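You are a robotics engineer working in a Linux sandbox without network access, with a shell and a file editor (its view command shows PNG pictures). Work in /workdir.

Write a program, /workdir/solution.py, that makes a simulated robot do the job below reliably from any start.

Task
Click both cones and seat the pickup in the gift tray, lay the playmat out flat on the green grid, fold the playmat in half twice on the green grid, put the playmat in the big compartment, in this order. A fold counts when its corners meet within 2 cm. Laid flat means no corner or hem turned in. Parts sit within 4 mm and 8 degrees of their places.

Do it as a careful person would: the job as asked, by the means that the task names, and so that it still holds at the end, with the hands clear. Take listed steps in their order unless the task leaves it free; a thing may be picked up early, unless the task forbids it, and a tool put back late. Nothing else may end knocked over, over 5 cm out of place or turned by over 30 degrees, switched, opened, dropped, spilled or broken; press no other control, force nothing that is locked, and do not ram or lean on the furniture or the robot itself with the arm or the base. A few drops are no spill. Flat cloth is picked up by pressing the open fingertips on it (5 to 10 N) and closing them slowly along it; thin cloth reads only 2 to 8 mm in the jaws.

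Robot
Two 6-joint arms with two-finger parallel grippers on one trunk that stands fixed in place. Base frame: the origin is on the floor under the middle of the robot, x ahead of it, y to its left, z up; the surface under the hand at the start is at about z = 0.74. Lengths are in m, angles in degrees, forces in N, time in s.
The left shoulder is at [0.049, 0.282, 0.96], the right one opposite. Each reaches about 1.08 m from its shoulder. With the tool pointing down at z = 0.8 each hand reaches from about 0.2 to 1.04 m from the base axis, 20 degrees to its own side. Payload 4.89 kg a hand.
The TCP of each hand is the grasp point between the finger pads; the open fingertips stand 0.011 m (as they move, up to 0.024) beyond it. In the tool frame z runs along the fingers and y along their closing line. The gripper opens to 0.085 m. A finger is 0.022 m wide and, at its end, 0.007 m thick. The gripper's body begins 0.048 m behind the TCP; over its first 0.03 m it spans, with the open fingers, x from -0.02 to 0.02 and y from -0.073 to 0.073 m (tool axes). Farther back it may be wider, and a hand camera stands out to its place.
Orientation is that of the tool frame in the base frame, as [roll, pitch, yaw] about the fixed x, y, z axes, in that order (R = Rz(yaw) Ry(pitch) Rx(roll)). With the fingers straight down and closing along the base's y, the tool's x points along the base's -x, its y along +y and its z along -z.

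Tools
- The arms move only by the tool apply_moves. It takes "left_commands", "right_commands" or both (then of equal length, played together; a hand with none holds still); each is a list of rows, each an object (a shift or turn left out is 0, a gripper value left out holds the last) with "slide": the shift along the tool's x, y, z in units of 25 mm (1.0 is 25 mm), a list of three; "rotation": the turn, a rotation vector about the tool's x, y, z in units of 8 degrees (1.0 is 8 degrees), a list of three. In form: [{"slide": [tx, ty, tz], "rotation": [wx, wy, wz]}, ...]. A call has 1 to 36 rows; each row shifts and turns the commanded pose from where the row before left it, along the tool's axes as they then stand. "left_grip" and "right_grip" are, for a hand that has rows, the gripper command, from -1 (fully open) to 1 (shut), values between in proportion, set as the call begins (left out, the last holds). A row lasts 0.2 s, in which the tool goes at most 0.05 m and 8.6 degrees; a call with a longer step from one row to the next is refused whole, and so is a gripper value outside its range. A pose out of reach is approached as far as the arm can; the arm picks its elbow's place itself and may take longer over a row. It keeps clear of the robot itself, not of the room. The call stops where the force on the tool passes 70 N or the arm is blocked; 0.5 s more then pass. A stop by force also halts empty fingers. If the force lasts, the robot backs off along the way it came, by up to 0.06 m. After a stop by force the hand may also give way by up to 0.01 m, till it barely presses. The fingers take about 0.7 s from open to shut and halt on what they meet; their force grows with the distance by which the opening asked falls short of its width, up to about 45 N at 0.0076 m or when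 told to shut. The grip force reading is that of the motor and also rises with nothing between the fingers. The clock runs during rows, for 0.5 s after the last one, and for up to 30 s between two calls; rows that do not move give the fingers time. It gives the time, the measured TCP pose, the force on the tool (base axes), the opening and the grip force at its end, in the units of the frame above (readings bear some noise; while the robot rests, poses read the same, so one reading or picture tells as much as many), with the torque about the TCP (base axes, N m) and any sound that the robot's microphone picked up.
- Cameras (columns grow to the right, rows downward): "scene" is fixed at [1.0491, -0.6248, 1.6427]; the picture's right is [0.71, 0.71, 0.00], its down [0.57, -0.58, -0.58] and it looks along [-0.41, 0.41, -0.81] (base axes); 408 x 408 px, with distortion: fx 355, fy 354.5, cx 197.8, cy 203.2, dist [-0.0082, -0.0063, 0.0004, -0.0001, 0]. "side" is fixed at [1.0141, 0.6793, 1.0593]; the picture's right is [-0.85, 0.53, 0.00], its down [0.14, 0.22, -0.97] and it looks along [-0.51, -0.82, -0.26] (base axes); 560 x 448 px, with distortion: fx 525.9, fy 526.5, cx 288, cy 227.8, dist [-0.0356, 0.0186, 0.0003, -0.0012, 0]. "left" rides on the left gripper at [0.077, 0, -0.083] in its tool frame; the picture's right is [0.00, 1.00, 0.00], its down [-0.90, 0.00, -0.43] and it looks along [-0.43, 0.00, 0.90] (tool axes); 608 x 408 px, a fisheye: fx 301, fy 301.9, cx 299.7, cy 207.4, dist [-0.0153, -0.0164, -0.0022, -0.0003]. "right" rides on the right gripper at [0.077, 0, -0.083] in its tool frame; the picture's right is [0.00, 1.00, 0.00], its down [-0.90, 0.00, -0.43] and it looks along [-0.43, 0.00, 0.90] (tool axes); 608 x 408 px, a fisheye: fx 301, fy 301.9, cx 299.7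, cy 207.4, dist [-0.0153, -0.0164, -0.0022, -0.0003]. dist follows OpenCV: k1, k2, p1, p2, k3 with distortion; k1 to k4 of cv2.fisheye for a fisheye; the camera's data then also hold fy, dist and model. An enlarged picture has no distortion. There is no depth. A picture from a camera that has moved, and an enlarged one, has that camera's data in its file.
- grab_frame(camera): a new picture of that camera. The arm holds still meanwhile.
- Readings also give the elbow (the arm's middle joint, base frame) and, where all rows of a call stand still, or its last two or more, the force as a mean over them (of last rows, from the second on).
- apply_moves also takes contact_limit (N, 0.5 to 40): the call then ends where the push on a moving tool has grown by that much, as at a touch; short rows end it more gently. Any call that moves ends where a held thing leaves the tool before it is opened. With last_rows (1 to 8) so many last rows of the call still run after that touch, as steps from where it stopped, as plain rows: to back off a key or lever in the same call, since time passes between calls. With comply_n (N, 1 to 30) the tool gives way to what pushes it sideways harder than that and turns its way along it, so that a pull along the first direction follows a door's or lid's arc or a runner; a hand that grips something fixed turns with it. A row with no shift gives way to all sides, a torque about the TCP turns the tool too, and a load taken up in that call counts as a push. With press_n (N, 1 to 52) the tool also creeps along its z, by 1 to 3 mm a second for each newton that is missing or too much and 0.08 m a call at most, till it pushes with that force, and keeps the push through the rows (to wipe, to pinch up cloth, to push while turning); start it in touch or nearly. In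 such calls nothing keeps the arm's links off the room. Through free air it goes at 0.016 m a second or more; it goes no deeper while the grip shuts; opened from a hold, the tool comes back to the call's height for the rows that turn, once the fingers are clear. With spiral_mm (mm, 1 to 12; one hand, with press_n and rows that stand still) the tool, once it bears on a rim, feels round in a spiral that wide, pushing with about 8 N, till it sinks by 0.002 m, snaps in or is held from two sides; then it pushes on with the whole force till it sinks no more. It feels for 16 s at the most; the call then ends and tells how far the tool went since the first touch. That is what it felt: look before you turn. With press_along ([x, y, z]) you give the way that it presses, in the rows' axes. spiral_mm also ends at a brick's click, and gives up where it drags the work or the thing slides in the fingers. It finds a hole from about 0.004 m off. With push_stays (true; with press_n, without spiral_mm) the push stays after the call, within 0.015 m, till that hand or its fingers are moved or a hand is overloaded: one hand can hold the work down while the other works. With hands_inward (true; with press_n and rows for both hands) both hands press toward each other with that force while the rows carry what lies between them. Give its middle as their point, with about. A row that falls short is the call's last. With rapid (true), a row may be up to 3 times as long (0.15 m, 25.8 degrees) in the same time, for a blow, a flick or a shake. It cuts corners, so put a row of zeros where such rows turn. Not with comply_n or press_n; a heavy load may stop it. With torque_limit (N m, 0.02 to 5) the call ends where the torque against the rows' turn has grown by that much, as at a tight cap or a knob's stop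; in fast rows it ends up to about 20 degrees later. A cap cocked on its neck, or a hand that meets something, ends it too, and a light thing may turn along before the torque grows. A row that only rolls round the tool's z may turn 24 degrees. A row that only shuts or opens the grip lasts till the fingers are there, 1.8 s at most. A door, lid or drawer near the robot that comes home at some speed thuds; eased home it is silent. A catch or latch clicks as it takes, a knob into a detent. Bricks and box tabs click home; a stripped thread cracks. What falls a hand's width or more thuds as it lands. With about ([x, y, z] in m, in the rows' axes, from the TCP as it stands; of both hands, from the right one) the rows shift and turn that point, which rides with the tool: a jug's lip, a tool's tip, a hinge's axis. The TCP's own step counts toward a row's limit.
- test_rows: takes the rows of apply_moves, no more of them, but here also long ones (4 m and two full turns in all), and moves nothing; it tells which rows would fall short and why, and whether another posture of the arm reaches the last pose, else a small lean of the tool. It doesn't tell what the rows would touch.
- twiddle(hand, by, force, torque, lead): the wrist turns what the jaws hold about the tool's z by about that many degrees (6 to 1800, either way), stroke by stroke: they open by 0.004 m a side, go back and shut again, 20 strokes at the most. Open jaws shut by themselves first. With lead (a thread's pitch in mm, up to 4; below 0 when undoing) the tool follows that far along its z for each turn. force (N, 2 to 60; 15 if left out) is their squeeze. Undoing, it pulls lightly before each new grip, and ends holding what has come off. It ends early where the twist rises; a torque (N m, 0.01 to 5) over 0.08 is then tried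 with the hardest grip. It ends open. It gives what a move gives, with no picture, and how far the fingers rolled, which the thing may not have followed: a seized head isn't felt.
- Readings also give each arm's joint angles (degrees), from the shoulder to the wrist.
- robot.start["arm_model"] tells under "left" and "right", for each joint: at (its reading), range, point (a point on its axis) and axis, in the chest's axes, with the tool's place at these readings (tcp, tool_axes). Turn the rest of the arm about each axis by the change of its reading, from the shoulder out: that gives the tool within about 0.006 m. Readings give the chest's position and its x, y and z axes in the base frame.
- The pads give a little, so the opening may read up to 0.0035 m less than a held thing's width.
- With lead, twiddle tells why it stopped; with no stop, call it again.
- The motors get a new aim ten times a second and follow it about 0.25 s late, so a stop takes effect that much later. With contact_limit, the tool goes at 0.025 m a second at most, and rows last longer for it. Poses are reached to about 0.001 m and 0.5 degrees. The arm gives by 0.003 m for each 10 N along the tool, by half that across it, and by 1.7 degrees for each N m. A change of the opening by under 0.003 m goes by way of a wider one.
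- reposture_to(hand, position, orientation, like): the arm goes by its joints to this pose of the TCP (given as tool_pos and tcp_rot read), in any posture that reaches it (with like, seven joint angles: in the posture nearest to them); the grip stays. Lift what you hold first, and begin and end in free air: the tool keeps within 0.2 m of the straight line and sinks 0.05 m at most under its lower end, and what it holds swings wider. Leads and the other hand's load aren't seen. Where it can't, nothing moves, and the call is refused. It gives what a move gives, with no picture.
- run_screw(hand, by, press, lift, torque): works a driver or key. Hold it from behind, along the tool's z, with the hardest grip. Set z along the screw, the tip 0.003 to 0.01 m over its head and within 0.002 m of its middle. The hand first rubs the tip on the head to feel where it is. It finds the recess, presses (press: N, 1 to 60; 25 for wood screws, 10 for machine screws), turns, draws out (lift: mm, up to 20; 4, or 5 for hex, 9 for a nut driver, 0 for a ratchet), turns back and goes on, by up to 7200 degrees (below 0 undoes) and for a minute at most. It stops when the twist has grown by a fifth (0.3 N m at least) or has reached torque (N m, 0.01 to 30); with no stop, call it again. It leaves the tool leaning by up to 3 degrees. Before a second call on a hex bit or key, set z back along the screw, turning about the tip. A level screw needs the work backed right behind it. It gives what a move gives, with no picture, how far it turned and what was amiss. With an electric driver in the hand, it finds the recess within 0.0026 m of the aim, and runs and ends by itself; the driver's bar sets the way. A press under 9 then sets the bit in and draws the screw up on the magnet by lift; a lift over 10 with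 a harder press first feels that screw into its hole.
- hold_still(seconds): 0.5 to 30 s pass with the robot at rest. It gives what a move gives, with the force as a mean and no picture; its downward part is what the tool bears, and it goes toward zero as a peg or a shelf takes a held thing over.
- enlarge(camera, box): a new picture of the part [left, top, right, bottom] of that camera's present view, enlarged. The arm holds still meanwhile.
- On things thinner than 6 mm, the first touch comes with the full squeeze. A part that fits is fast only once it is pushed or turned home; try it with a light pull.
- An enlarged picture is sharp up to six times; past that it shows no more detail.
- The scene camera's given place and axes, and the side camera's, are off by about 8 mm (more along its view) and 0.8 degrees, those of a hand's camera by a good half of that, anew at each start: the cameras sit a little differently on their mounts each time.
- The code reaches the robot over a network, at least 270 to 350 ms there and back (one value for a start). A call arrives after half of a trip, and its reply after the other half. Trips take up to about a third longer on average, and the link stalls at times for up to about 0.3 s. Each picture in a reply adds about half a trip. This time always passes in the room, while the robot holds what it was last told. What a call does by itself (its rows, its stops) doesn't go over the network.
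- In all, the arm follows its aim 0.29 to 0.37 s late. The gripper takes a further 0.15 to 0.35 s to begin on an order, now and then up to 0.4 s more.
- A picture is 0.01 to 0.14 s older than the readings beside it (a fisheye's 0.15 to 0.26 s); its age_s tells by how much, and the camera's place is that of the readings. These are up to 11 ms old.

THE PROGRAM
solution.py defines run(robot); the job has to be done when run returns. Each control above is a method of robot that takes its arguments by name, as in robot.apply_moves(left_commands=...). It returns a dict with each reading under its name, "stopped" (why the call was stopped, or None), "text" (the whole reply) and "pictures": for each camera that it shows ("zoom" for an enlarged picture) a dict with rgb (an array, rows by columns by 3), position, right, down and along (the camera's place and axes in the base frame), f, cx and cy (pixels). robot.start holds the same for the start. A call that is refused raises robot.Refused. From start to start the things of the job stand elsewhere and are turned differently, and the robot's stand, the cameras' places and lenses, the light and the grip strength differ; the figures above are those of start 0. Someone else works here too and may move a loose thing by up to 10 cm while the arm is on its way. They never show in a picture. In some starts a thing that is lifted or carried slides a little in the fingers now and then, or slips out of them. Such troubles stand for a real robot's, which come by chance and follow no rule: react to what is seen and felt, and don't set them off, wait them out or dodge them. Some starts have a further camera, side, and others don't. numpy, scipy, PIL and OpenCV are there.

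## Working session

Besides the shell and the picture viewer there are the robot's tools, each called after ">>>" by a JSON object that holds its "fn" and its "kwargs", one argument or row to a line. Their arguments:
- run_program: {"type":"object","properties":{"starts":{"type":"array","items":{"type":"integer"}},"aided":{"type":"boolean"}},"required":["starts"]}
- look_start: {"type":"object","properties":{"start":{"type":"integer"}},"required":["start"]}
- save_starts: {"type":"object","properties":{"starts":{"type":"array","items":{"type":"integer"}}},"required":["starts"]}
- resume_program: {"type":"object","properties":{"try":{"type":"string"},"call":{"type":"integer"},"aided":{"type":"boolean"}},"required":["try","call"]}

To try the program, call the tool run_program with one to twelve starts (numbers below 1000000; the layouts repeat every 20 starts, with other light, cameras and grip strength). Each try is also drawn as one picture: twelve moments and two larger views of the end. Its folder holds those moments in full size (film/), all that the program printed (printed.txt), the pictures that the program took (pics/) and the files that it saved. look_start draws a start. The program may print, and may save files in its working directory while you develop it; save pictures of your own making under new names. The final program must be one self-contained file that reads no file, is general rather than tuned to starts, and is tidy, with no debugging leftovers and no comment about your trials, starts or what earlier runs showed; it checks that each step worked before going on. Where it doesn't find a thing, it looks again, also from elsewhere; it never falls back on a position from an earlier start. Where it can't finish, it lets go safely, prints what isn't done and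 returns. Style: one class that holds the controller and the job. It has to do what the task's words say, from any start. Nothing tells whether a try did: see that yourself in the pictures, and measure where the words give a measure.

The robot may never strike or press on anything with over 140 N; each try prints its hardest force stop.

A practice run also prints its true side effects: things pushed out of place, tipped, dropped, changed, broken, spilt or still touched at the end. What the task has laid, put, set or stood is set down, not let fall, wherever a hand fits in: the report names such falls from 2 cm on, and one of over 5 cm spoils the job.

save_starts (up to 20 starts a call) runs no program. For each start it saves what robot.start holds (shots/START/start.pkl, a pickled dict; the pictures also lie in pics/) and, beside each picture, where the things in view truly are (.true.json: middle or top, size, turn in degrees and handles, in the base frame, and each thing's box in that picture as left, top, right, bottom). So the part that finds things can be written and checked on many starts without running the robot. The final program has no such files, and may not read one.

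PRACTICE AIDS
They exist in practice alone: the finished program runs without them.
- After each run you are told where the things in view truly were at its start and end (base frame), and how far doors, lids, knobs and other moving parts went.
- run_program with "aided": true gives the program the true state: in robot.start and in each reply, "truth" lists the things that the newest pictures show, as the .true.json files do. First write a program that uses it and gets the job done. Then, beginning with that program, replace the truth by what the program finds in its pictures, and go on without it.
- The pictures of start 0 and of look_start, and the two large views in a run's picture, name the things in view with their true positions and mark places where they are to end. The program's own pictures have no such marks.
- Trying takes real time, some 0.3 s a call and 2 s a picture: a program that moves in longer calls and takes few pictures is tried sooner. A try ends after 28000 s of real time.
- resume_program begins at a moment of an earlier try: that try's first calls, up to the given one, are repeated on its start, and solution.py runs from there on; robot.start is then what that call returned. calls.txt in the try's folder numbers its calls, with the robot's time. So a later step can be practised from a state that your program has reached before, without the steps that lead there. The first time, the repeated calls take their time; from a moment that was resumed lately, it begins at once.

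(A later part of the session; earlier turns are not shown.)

View /workdir/view/m.png

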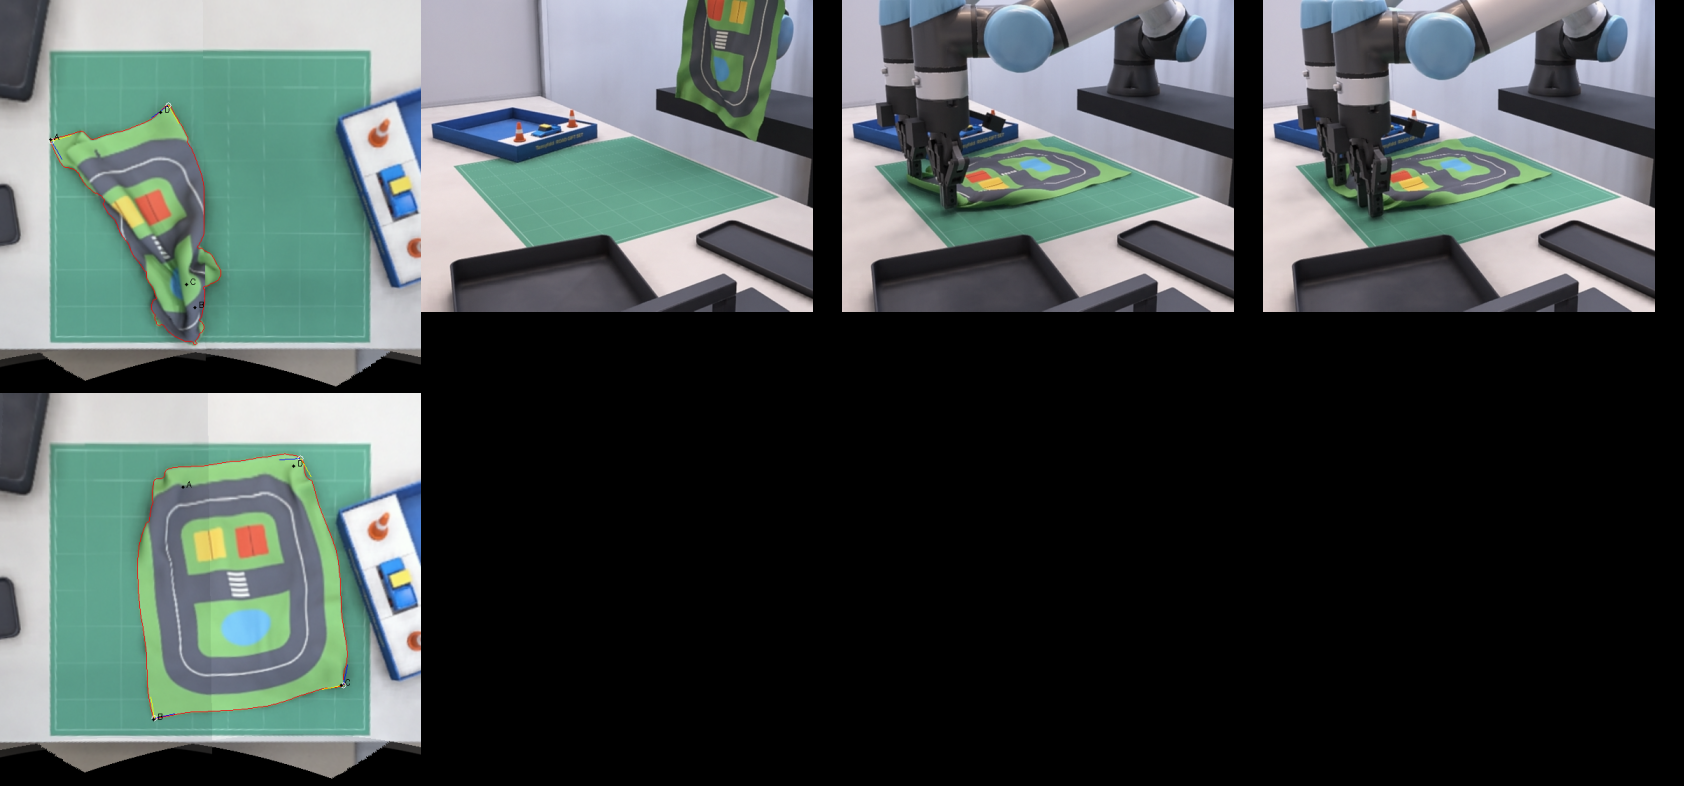

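```bash
cd /workdir; ls; wc -l src/*.py dev/*.py; cat src/a_head.py
```

```text
__pycache__
dev
pics
runs
shots
solution.py
src
start0
view
   304 src/a_head.py
   227 src/b_motion.py
   188 src/c_survey.py
   263 src/d_parts.py
    76 src/e_matview.py
   226 src/f_mat.py
   121 dev/base.py
    17 dev/draw.py
    18 dev/e1.py
    20 dev/e10.py
    18 dev/e11.py
    19 dev/e12.py
    17 dev/e13.py
    22 dev/e14.py
     9 dev/e15.py
    19 dev/e16.py
     5 dev/e17.py
    18 dev/e18.py
    24 dev/e19.py
    20 dev/e2.py
    29 dev/e20.py
    26 dev/e21.py
    41 dev/e22.py
    19 dev/e23.py
    19 dev/e24.py
    16 dev/e3.py
     5 dev/e4.py
    19 dev/e5.py
    14 dev/e6.py
    20 dev/e7.py
    15 dev/e8.py
    10 dev/e9.py
    38 dev/geo.py
    25 dev/mkstate.py
    12 dev/mont.py
    12 dev/off.py
    10 dev/states.py
    12 dev/summ.py
     7 dev/t1.py
    54 dev/t2.py
    31 dev/t3.py
    17 dev/t4.py
    10 dev/t5.py
    14 dev/t6.py
    17 dev/t7.py
    14 dev/t8.py
    18 dev/t9.py
   135 dev/tail.py
  2290 total
"""Packs the road gift set: cones and pickup into the gift tray, then the playmat, laid flat and folded twice.

Hand poses are vectors [x, y, z, yaw, tilt_x, tilt_y]: fingers down, turned by yaw about the vertical and then
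tilted by the rotation vector (tilt_x, tilt_y, 0).  At yaw 0 the jaws close along y and the camera looks ahead.
"""
import itertools
import math

import cv2
import numpy as np
from scipy import ndimage
from scipy.optimize import least_squares
from scipy.spatial.transform import Rotation

HANDS = ('left', 'right')
SIDE = {'left': 1, 'right': -1}
TABLE = 0.74
TRAVEL = TABLE + 0.14
OPEN = 0.085

GRID = np.array([0.42, 0.46])
GRID_CELLS = (8, 9)
TRAY = np.array([0.24, 0.31])
TRAY_RIM = 0.035
INSERT_TOP = TABLE + 0.030
INSERT_Y = -0.1135
INSERT_DEPTH = 0.077
PEG_X = 0.0778
PEG_HEIGHT = 0.011
POCKET = np.array([0.070, 0.036])
POCKET_DEPTH = 0.008
COMPARTMENT_Y = 0.038
TOY_TRAY_FLOOR = 0.004

MAT = np.array([0.36, 0.30])
MAP_STEP = 0.001
HEM_HOLD = 35
SHUT_TIP = 0.024

# Hue range (degrees), least saturation and least value of each colour.
COLOURS = {
    'orange': (9, 36, 0.42, 0.22),
    'shaded orange': (2, 36, 0.33, 0.06),
    'yellow': (38, 75, 0.28, 0.28),
    'lime': (75, 132, 0.17, 0.15),
    'road': (190, 275, 0.07, 0.18),
    'teal': (138, 180, 0.20, 0.18),
    'blue': (195, 235, 0.42, 0.15),
    'bluish': (200, 232, 0.20, 0.30),
}


def ring(radius, z, count=48):
    a = np.linspace(0, 2 * math.pi, count, endpoint=False)
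    return np.stack([radius * np.cos(a), radius * np.sin(a), np.full(count, z)], 1)


def block(xs, ys, zs):
    return np.array(list(itertools.product(xs, ys, zs)), float)


# Points whose convex hull is the outline of a thing, in its own frame (origin under its middle).
CONE = np.vstack([ring(0.0129, 0.0005), ring(0.0129, 0.003), ring(0.0035, 0.039)])
CONE_TAPER = 0.31
ROOF = block((-0.0050, 0.0110), (-0.0123, 0.0123), (0.0268,))
PICKUP = np.vstack([block((-0.0313, 0.0313), (-0.0137, 0.0137), (0.005, 0.0145)),
                    block((-0.0308, -0.008), (-0.0135, 0.0135), (0.019,)), ROOF])
TRAY_BOX = block((-TRAY[0] / 2, TRAY[0] / 2), (-TRAY[1] / 2, TRAY[1] / 2), (0.0, TRAY_RIM))


def heading(degrees):
    return np.array([math.cos(math.radians(degrees)), math.sin(math.radians(degrees))])


def bearing(vector):
    return math.degrees(math.atan2(vector[1], vector[0]))


def turned(points, degrees):
    c, s = heading(degrees)
    return np.asarray(points, float) @ np.array([[c, s], [-s, c]])


def wrap(degrees, period=360):
    return (degrees + period / 2) % period - period / 2


def norm(vector):
    return np.linalg.norm(vector, axis=-1)


def cross(a, b):
    return a[..., 0] * b[..., 1] - a[..., 1] * b[..., 0]


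def rectangle(frame, size):
    """Corners, counter-clockwise, of a rectangle whose middle and turn are frame = (x, y, yaw)."""
    return frame[:2] + turned(np.array([[-1, -1], [1, -1], [1, 1], [-1, 1]]) * np.asarray(size) / 2, frame[2])


def outside(frame, size, points):
    """How far points lie outside such a rectangle (below 0 inside it)."""
    d = np.abs(turned(np.asarray(points)[..., :2] - frame[:2], -frame[2])) - np.asarray(size) / 2
    return norm(np.maximum(d, 0)) + np.minimum(d.max(-1), 0)


def spin(yaw):
    return Rotation.from_euler('z', yaw, degrees=True)


def pose(xy, z, yaw=0.0, tilt=(0.0, 0.0)):
    return np.array([xy[0], xy[1], z, yaw, tilt[0], tilt[1]], float)


def attitude(p):
    return Rotation.from_rotvec([p[4], p[5], 0], degrees=True) * Rotation.from_euler('yz', [180, p[3]], degrees=True)


def pose_of(position, turn):
    fingers = turn.apply([0, 0, 1])
    axis = np.cross([0, 0, -1], fingers)
    tilt = axis / max(norm(axis), 1e-9) * math.degrees(math.atan2(norm(axis), -fingers[2]))
    upright = Rotation.from_rotvec(-tilt, degrees=True) * turn
    return np.array([*position, bearing(upright.apply([-1, 0, 0])), *tilt[:2]])


def leaning(p, way, degrees):
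    """An upright pose leant about its shut fingertips, so that the fingers point toward a compass direction."""
    x, y = heading(way)
    leant = p + [0, 0, 0, 0, degrees * y, -degrees * x]
    leant[:3] += attitude(p).apply([0, 0, SHUT_TIP]) - attitude(leant).apply([0, 0, SHUT_TIP])
    return leant


def tip_length(width):
    """How far the fingertips stand beyond the TCP at this opening."""
    return SHUT_TIP - 0.013 * (max(width - 0.01, 0) / 0.075) ** 2


def gripper_blocks(width):
    """Convex pieces, in the tool frame, that cover the gripper at this opening."""
    tip, half = tip_length(width), width / 2
    pieces = [block((-0.02, 0.02), (-0.03, 0.03), (-0.048, -0.06))]
    for side in (-1, 1):
        pad = np.vstack([block((-0.0115, 0.0115), (half - 0.0005, half + 0.009), (tip + 0.0005,)),
                         block((-0.0115, 0.0115), (half - 0.0005, half + 0.016), (tip - 0.02, tip - 0.04))])
        links = np.vstack([block((-0.018, 0.018), (half, half + 0.02), (tip - 0.036,)),
                           block((-0.012, 0.012), (half + 0.034,), (tip - 0.04,)),
                           block((-0.018, 0.018), (0.008, 0.045), (-0.06,))])
        pieces += [pad * [1, side, 1], links * [1, side, 1]]
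    return pieces


def gripper_balls(p):
    """Middles and radii of balls that cover the gripper, its camera and the wrist at this pose."""
    balls = np.array([(0, 0.02, 0.01, 0.012), (0, -0.02, 0.01, 0.012), (0, 0.038, -0.035, 0.024), (0, -0.038, -0.035, 0.024),
                      (0.08, 0, -0.09, 0.028), (-0.046, 0, -0.115, 0.022),
                      *[(0, 0, -back, 0.043) for back in (0.07, 0.11, 0.15, 0.19, 0.24, 0.27)]])
    return p[:3] + attitude(p).apply(balls[:, :3]), balls[:, 3]


def project(pic, points):
    x, y, z = np.moveaxis((np.asarray(points, float) - pic['position']) @ pic['axes'], -1, 0)
    if pic['dist'] is None:
        scale = 1 / np.maximum(z, 1e-6)
    else:
        r = np.hypot(x, y) + 1e-12
        angle = np.arctan2(r, z)
        scale = np.where(angle < 1.03, angle * np.polyval([*pic['dist'][::-1], 1], angle ** 2), 1e3) / r
    return np.stack([x, y], -1) * scale[..., None] * pic['focus'] + pic['centre']


def on_plane(pic, pixels, z=TABLE):
    """Where the rays of these pixels meet the level plane at height z."""
    xy = (np.asarray(pixels, float) - pic['centre']) / pic['focus']
    if pic['dist'] is not None:
        bent = angle = norm(xy) + 1e-12
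        for _ in range(6):
            angle = bent / np.polyval([*pic['dist'][::-1], 1], angle ** 2)
        xy = xy * (np.tan(np.minimum(angle, 1.5)) / bent)[..., None]
    rays = np.concatenate([xy, np.ones_like(xy[..., :1])], -1) @ pic['axes'].T
    return pic['position'][:2] + rays[..., :2] * ((z - pic['position'][2]) / np.minimum(rays[..., 2], -1e-3))[..., None]


def at_height(xy, z):
    xy = np.asarray(xy, float)
    return np.concatenate([xy[..., :2], np.full(xy.shape[:-1] + (1,), z)], -1)


def lattice(frame, size, step):
    """Table points that cover a rectangle, as an array [along its x, along its y, 2]."""
    u, v = (np.arange(-round(s / step / 2), round(s / step / 2) + 1) * step for s in size)
    return frame[:2] + turned(np.stack(np.meshgrid(u, v, indexing='ij'), -1), frame[2])


def sample(pic, image, points):
    uv = project(pic, points).astype(np.float32)
    return cv2.remap(image.astype(np.float32), uv[..., 0], uv[..., 1], cv2.INTER_LINEAR)


def colour(pic, name):
    low, high, saturation, value = COLOURS[name]
    h, s, v = np.moveaxis(pic['hsv'], -1, 0)
    return (h > low) & (h < high) & (s > saturation) & (v > value)


def disc(radius):
    return cv2.getStructuringElement(cv2.MORPH_ELLIPSE, (2 * int(radius) + 1,) * 2)


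def grown(mask, radius):
    return cv2.dilate(mask.astype(np.uint8), disc(radius)) > 0


def shrunk(mask, radius):
    return cv2.erode(mask.astype(np.uint8), disc(radius)) > 0


def cleaned(mask, radius):
    return grown(shrunk(mask, radius), radius)


def patches(mask, gap, least):
    """The parts of a mask that lie over gap pixels apart and have at least so many pixels, largest first."""
    labels, count = ndimage.label(grown(mask, gap / 2))
    sizes = np.bincount(labels[mask], minlength=count + 1)
    return [mask & (labels == k) for k in np.argsort(-sizes) if k and sizes[k] >= least]


def outline(mask):
    contours, _ = cv2.findContours(mask.astype(np.uint8), cv2.RETR_EXTERNAL, cv2.CHAIN_APPROX_NONE)
    return np.vstack([c[:, 0] for c in contours]).astype(float)


def read(chart, name, points):
    """A chart's mask at these table points."""
    index = np.clip(np.round((points - chart['points'][0, 0]) / MAP_STEP).astype(int), 0, np.array(chart[name].shape) - 1)
    return chart[name][index[..., 0], index[..., 1]]


def rim_of(chart, mask):
    """The outline of a patch of a chart, counter-clockwise, as table points one map step apart."""
    rim = chart['points'][0, 0] + outline(mask)[:, ::-1] * MAP_STEP
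    if cross(rim, np.roll(rim, -1, 0)).sum() < 0:
        rim = rim[::-1]
    rim = ndimage.gaussian_filter1d(rim, 1.5, axis=0, mode='wrap')
    run = np.append(0, np.cumsum(norm(np.diff(rim, axis=0))))
    return np.stack([np.interp(np.arange(0, run[-1], MAP_STEP), run, values) for values in rim.T], 1)


def silhouette(pic, points):
    mask = np.zeros(pic['rgb'].shape[:2], np.uint8)
    pixels = project(pic, points)
    pixels = pixels[np.abs(pixels).max(1) < 2e4]
    if len(pixels) > 2:
        cv2.fillConvexPoly(mask, cv2.convexHull(pixels.round().astype(np.int32)), 1)
    return mask > 0


def fit_outline(pic, shapes, place, turn, free, noise=0.0004):
    """Shifts and turns a model till its convex outlines match those of the masks in shapes = [(mask, points)].

    free lists the degrees of freedom: 0 to 2 shift along, 3 to 5 turn about, the model's own axes.
    Gives the place, the turn and the mean misfit in metres.
    """
    eye, level = pic['position'], place[2]
    ways = ring(1, 0, 72)[:, :2].T
    seen, clear = [], []
    for mask, _ in shapes:
        pixels = outline(mask)
        extents = on_plane(pic, pixels, level) @ ways
        u, v = pixels[extents.argmax(0)].astype(int).T
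        seen.append(extents.max(0))
        clear.append(~pic['hidden'][v, u])
    clear = np.concatenate(clear)

    def moved(values):
        step = np.zeros(6)
        step[list(free)] = values
        return place + turn.apply(step[:3]), turn * Rotation.from_rotvec(step[3:] * 20)

    def misfit(values):
        p, r = moved(values)
        rays = [r.apply(points) + p - eye for _, points in shapes]
        excess = np.concatenate([((eye[:2] + ray[:, :2] * ((level - eye[2]) / ray[:, 2:])) @ ways).max(0) - extent
                                 for ray, extent in zip(rays, seen)]) / noise
        return np.append(np.where(clear, excess, np.minimum(excess, 0)), values * 30)

    values = np.zeros(len(free))
    for loss in ('soft_l1', 'cauchy'):
        values = least_squares(misfit, values, loss=loss, x_scale=0.001, max_nfev=40).x
    errors = np.minimum(np.abs(misfit(values)[:len(clear)]), 15) * noise
    return *moved(values), errors.sum() / clear.sum() if clear.mean() > 0.3 else 1.0


def yaw_of(turn):
    return bearing(turn.apply([1, 0, 0]))


def require(condition, problem):
    if not condition:
        raise RuntimeError(problem)
```

```bash
cd /workdir; cat src/b_motion.py
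```

```text
class GiftSetPacker:
    """The controller of both arms and their cameras, and the job that they do."""

    def __init__(self, robot):
        self.robot = robot
        self.reading = robot.start
        self.mount = {hand: np.zeros(6) for hand in HANDS}
        self.gain = {hand: np.ones(3) for hand in HANDS}
        self.camera = {}
        chest = np.array(robot.start['chest position'])
        self.base = {hand: chest + robot.start['arm_model'][hand]['point'][0] for hand in HANDS}
        self.aim = {hand: self.measured(hand) for hand in HANDS}
        self.grid = None
        self.tray = None
        self.loose = {}
        self.seated = []

    # ------------------------------------------------------------------ arms

    def measured(self, hand):
        turn = Rotation.from_euler('xyz', self.reading[hand + '_tcp_rot'], degrees=True)
        now = pose_of(self.reading[hand + '_tool_pos'], turn)
        now[3] = self.easiest_yaw(hand, now) + wrap(now[3] - self.easiest_yaw(hand, now))
        return now

    def width(self, hand):
        return self.reading[hand + '_gripper_width']

    def wrist(self, hand, p):
        """Where the wrist's middle joint is at this pose, and the level direction of the arm's plane."""
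        fingers = attitude(p).apply([0, 0, 1])
        flange = p[:3] - 0.242 * fingers
        span = flange - self.base[hand]
        ahead = np.append(heading(bearing(span) + SIDE[hand] * math.degrees(math.asin(min(0.134 / norm(span[:2]), 1)))), 0)
        link = np.cross(fingers, [-ahead[1], ahead[0], 0])
        return flange - 0.1 * link / norm(link), ahead

    def slack(self, hand, p):
        """How much farther the arm could stretch at this pose (below 0: out of reach)."""
        joint, ahead = self.wrist(hand, p)
        span = joint - self.base[hand]
        return 0.812 - math.hypot(span @ ahead, span[2])

    def easiest_yaw(self, hand, p):
        return bearing(p[:2] - self.base[hand][:2]) + 10 * SIDE[hand]

    def can_turn(self, hand, p):
        return abs(p[3] - self.easiest_yaw(hand, p)) < 160

    def eased(self, hand, p):
        """The pose with the fingers leaning, about their tips, away from the arm's base as far as the reach needs."""
        for lean in range(0, 41, 2):
            eased = leaning(p, bearing(p[:2] - self.base[hand][:2]), lean)
            if self.slack(hand, eased) > 0.012:
                break
        return eased

    def clearance(self, poses):
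        """The gap between the two hands and wrists at these poses (hand -> pose)."""
        balls = []
        for hand, p in poses.items():
            middles, radii = gripper_balls(p)
            joint, ahead = self.wrist(hand, p)
            outward = SIDE[hand] * np.array([-ahead[1], ahead[0], 0])
            links = [(joint + middles[-2]) / 2, joint - 0.02 * outward, joint + 0.04 * outward, joint + 0.1 * outward]
            balls.append((np.vstack([middles, links]), np.append(radii, [0.043] * 4)))
        (a, r), (b, s) = balls
        return (norm(a[:, None] - b) - r[:, None] - s).min()

    def margin(self, steps):
        """The least room, in reach and between the hands, over a list of poses (hand -> pose); below 0 they can't be taken."""
        room = [self.slack(hand, p) if self.can_turn(hand, p) else -1 for step in steps for hand, p in step.items()]
        return min(room + [self.clearance(step) for step in steps if len(step) == 2])

    def send(self, paths, grips=None, **options):
        """Plays one call: paths holds for each hand the poses at which its rows end."""
        for hand, path in paths.items():
            rows = []
            for a, b in zip([self.aim[hand], *path], path):
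                back = attitude(a).inv()
                rows.append({'slide': (back.apply(b[:3] - a[:3]) / 0.025).tolist(),
                             'rotation': ((back * attitude(b)).as_rotvec(degrees=True) / 8).round(9).tolist()})
            options[hand + '_commands'] = rows
            if grips and hand in grips:
                options[hand + '_grip'] = float(np.clip(1 - 2 * grips[hand] / OPEN, -1, 1))
        self.reading = self.robot.apply_moves(**options)
        arrived = not self.reading['stopped']
        for hand, path in paths.items():
            now = self.measured(hand)
            lost = self.reading['stopped'] or 'press_n' in options or norm(now[:3] - path[-1][:3]) > 0.025
            self.aim[hand] = now if lost else path[-1]
            arrived = arrived and not lost
        return arrived

    def move(self, routes, speed=0.22, grips=None, settle=0, **options):
        """Takes the hands together through their waypoints (routes: hand -> poses); tells whether they got there."""
        paths = {hand: [] for hand in routes}
        here = {hand: self.aim[hand] for hand in routes}
        for leg in zip(*routes.values()):
            goal = dict(zip(routes, leg))
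            change = [goal[hand] - here[hand] for hand in routes]
            count = max(math.ceil(max(norm(d[:3]) / (0.2 * speed), (abs(d[3]) + norm(d[4:])) / 8.4, 1e-6)) for d in change)
            for hand in routes:
                paths[hand] += list(np.linspace(here[hand], goal[hand], count + 1)[1:])
            here = goal
        paths = {hand: path + path[-1:] * settle for hand, path in paths.items()}
        for first in range(0, len(next(iter(paths.values()))), 36):
            if not self.send({hand: path[first:first + 36] for hand, path in paths.items()}, grips, **options):
                return False
            grips = None
        if settle >= 2:
            self.aim.update({hand: self.measured(hand) for hand in routes})
        return True

    def follow(self, steps, **options):
        """Takes the hands through a list of poses (hand -> pose)."""
        return self.move({hand: [step[hand] for step in steps] for hand in steps[0]}, **options)

    def go(self, hand, *route, grip=None, **options):
        return self.move({hand: route}, grips=None if grip is None else {hand: grip}, **options)

    def home_in(self, hand, goal):
        """A short, exact move: goes on till the measured place is within half a millimetre of the goal."""
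        for _ in range(3):
            self.go(hand, goal, speed=0.06, settle=2)
            if norm(self.measured(hand)[:2] - goal[:2]) < 0.0005:
                break

    def heard(self, sound):
        return any(line.startswith('heard') and sound in line for line in self.reading['text'].splitlines())

    def raised(self, hand, by):
        return self.aim[hand] + [0, 0, by, 0, 0, 0]

    def rest(self, hands, rows=1, grip=None, **options):
        grips = None if grip is None else dict.fromkeys(hands, grip)
        return self.send({hand: [self.aim[hand]] * rows for hand in hands}, grips, **options)

    def route(self, hand, goal, height=TRAVEL):
        """Waypoints to a goal: up to a safe height, across and down."""
        up, over = self.aim[hand].copy(), goal.copy()
        up[2], over[2] = max(up[2], height), max(over[2], height)
        return [up, over, goal]

    def travel(self, goals, height=TRAVEL, **options):
        """Takes hands over all things to their goals (hand -> pose); a lone hand first has the other make way."""
        if len(goals) == 1:
            self.make_way(*next(iter(goals.items())))
        for _ in range(3):
            if self.move({hand: self.route(hand, goal, height) for hand, goal in goals.items()}, **options):
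                return
        require(False, 'an arm could not get where it had to go')

    def parking(self, hand):
        return pose((0.42, 0.50 * SIDE[hand]), TABLE + 0.28)

    def make_way(self, hand, goal):
        other = 'left' if hand == 'right' else 'right'
        farthest = min(SIDE[hand] * goal[1], SIDE[hand] * self.aim[hand][1])
        if SIDE[hand] * self.aim[other][1] > farthest - 0.36:
            aside = self.parking(other)
            aside[1] = SIDE[other] * max(0.50, 0.38 - farthest)
            self.go(other, *self.route(other, aside))

    def feel_down(self, hand, depth, force=3.0, speed=0.02):
        """Lowers the hand by depth at the most; tells whether it touched something on the way."""
        self.go(hand, self.raised(hand, -depth), speed=speed, contact_limit=force)
        return bool(self.reading['stopped'])

    # --------------------------------------------------------------- cameras

    def mounted(self, pic, mount):
        """The picture with its camera's place corrected by a shift and turn in the camera's own axes."""
        return dict(pic, position=pic['given_position'] + pic['given_axes'] @ mount[:3],
                    axes=pic['given_axes'] @ Rotation.from_rotvec(mount[3:]).as_matrix())

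    def develop(self, hand, raw):
        rgb = np.clip(raw['rgb'] * (self.gain[hand] / 255), 0, 1).astype(np.float32)
        fisheye = raw.get('model') == 'fisheye'
        pic = {'hand': hand, 'rgb': rgb,
               'hsv': cv2.cvtColor(cv2.GaussianBlur(rgb, (0, 0), 0.7), cv2.COLOR_RGB2HSV),
               'given_position': np.array(raw['position'], float),
               'given_axes': Rotation.from_matrix(np.stack([raw['right'], raw['down'], raw['along']], 1)).as_matrix(),
               'focus': np.array([raw['f'], raw.get('fy', raw['f'])]), 'centre': np.array([raw['cx'], raw['cy']]),
               'dist': np.array(raw['dist']) if fisheye else None}
        pic = self.mounted(pic, self.mount[hand])
        pic['hidden'] = self.hidden(hand, pic)
        return pic

    def hidden(self, hand, pic):
        """The pixels in which the gripper, or the edge of the view, may hide something."""
        mask = np.ones(pic['rgb'].shape[:2], bool)
        mask[2:-2, 2:-2] = False
        if pic['dist'] is not None:
            v, u = np.indices(mask.shape)
            mask[np.hypot(u - pic['centre'][0], v - pic['centre'][1]) > 0.96 * pic['focus'][0]] = True
        now = self.measured(hand)
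        for piece in gripper_blocks(self.width(hand)):
            points = np.vstack([piece + (other - piece) * share for other in piece for share in (0, 0.25, 0.5)])
            mask |= silhouette(pic, now[:3] + attitude(now).apply(points))
        return grown(mask, 4)

    def look(self, hand):
        return self.develop(hand, self.robot.grab_frame(camera=hand)['pictures'][hand])

    def zoom(self, hand, point, radius):
        """An enlarged picture of what lies within radius of a point."""
        now, view = self.measured(hand), self.mounted(self.camera[hand], self.mount[hand])
        view.update(position=now[:3] + attitude(now).apply(view['position']), axes=attitude(now).as_matrix() @ view['axes'])
        half = float(np.clip(view['focus'][0] * radius / norm(point - view['position']), 40, 170))
        u, v = np.clip(project(view, point), half, view['size'] - half)
        reply = self.robot.enlarge(camera=hand, box=[int(u - half), int(v - half), int(u + half), int(v + half)])
        return self.develop(hand, reply['pictures']['zoom'])

    def set_up_cameras(self):
        """Notes how each camera rides on its hand, and sets its colour gains so that the table top comes out grey."""
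        table = at_height(lattice(np.array([0.75, 0, 0]), (0.5, 1.6), 0.005), TABLE)
        for hand in HANDS:
            pic = self.develop(hand, self.robot.start['pictures'][hand])
            rgb = sample(pic, pic['rgb'], table)[sample(pic, pic['hidden'], table) == 0]
            white = np.median(rgb[rgb.min(1) >= np.percentile(rgb.min(1), 75)], 0)
            self.gain[hand] = white.min() / white
            back = attitude(self.aim[hand]).inv()
            self.camera[hand] = {'given_position': back.apply(pic['given_position'] - self.aim[hand][:3]),
                                 'given_axes': back.as_matrix() @ pic['given_axes'], 'size': np.array(pic['rgb'].shape[1::-1]),
                                 **{key: pic[key] for key in ('focus', 'centre', 'dist')}}
        return [self.develop(hand, self.robot.start['pictures'][hand]) for hand in HANDS]
```

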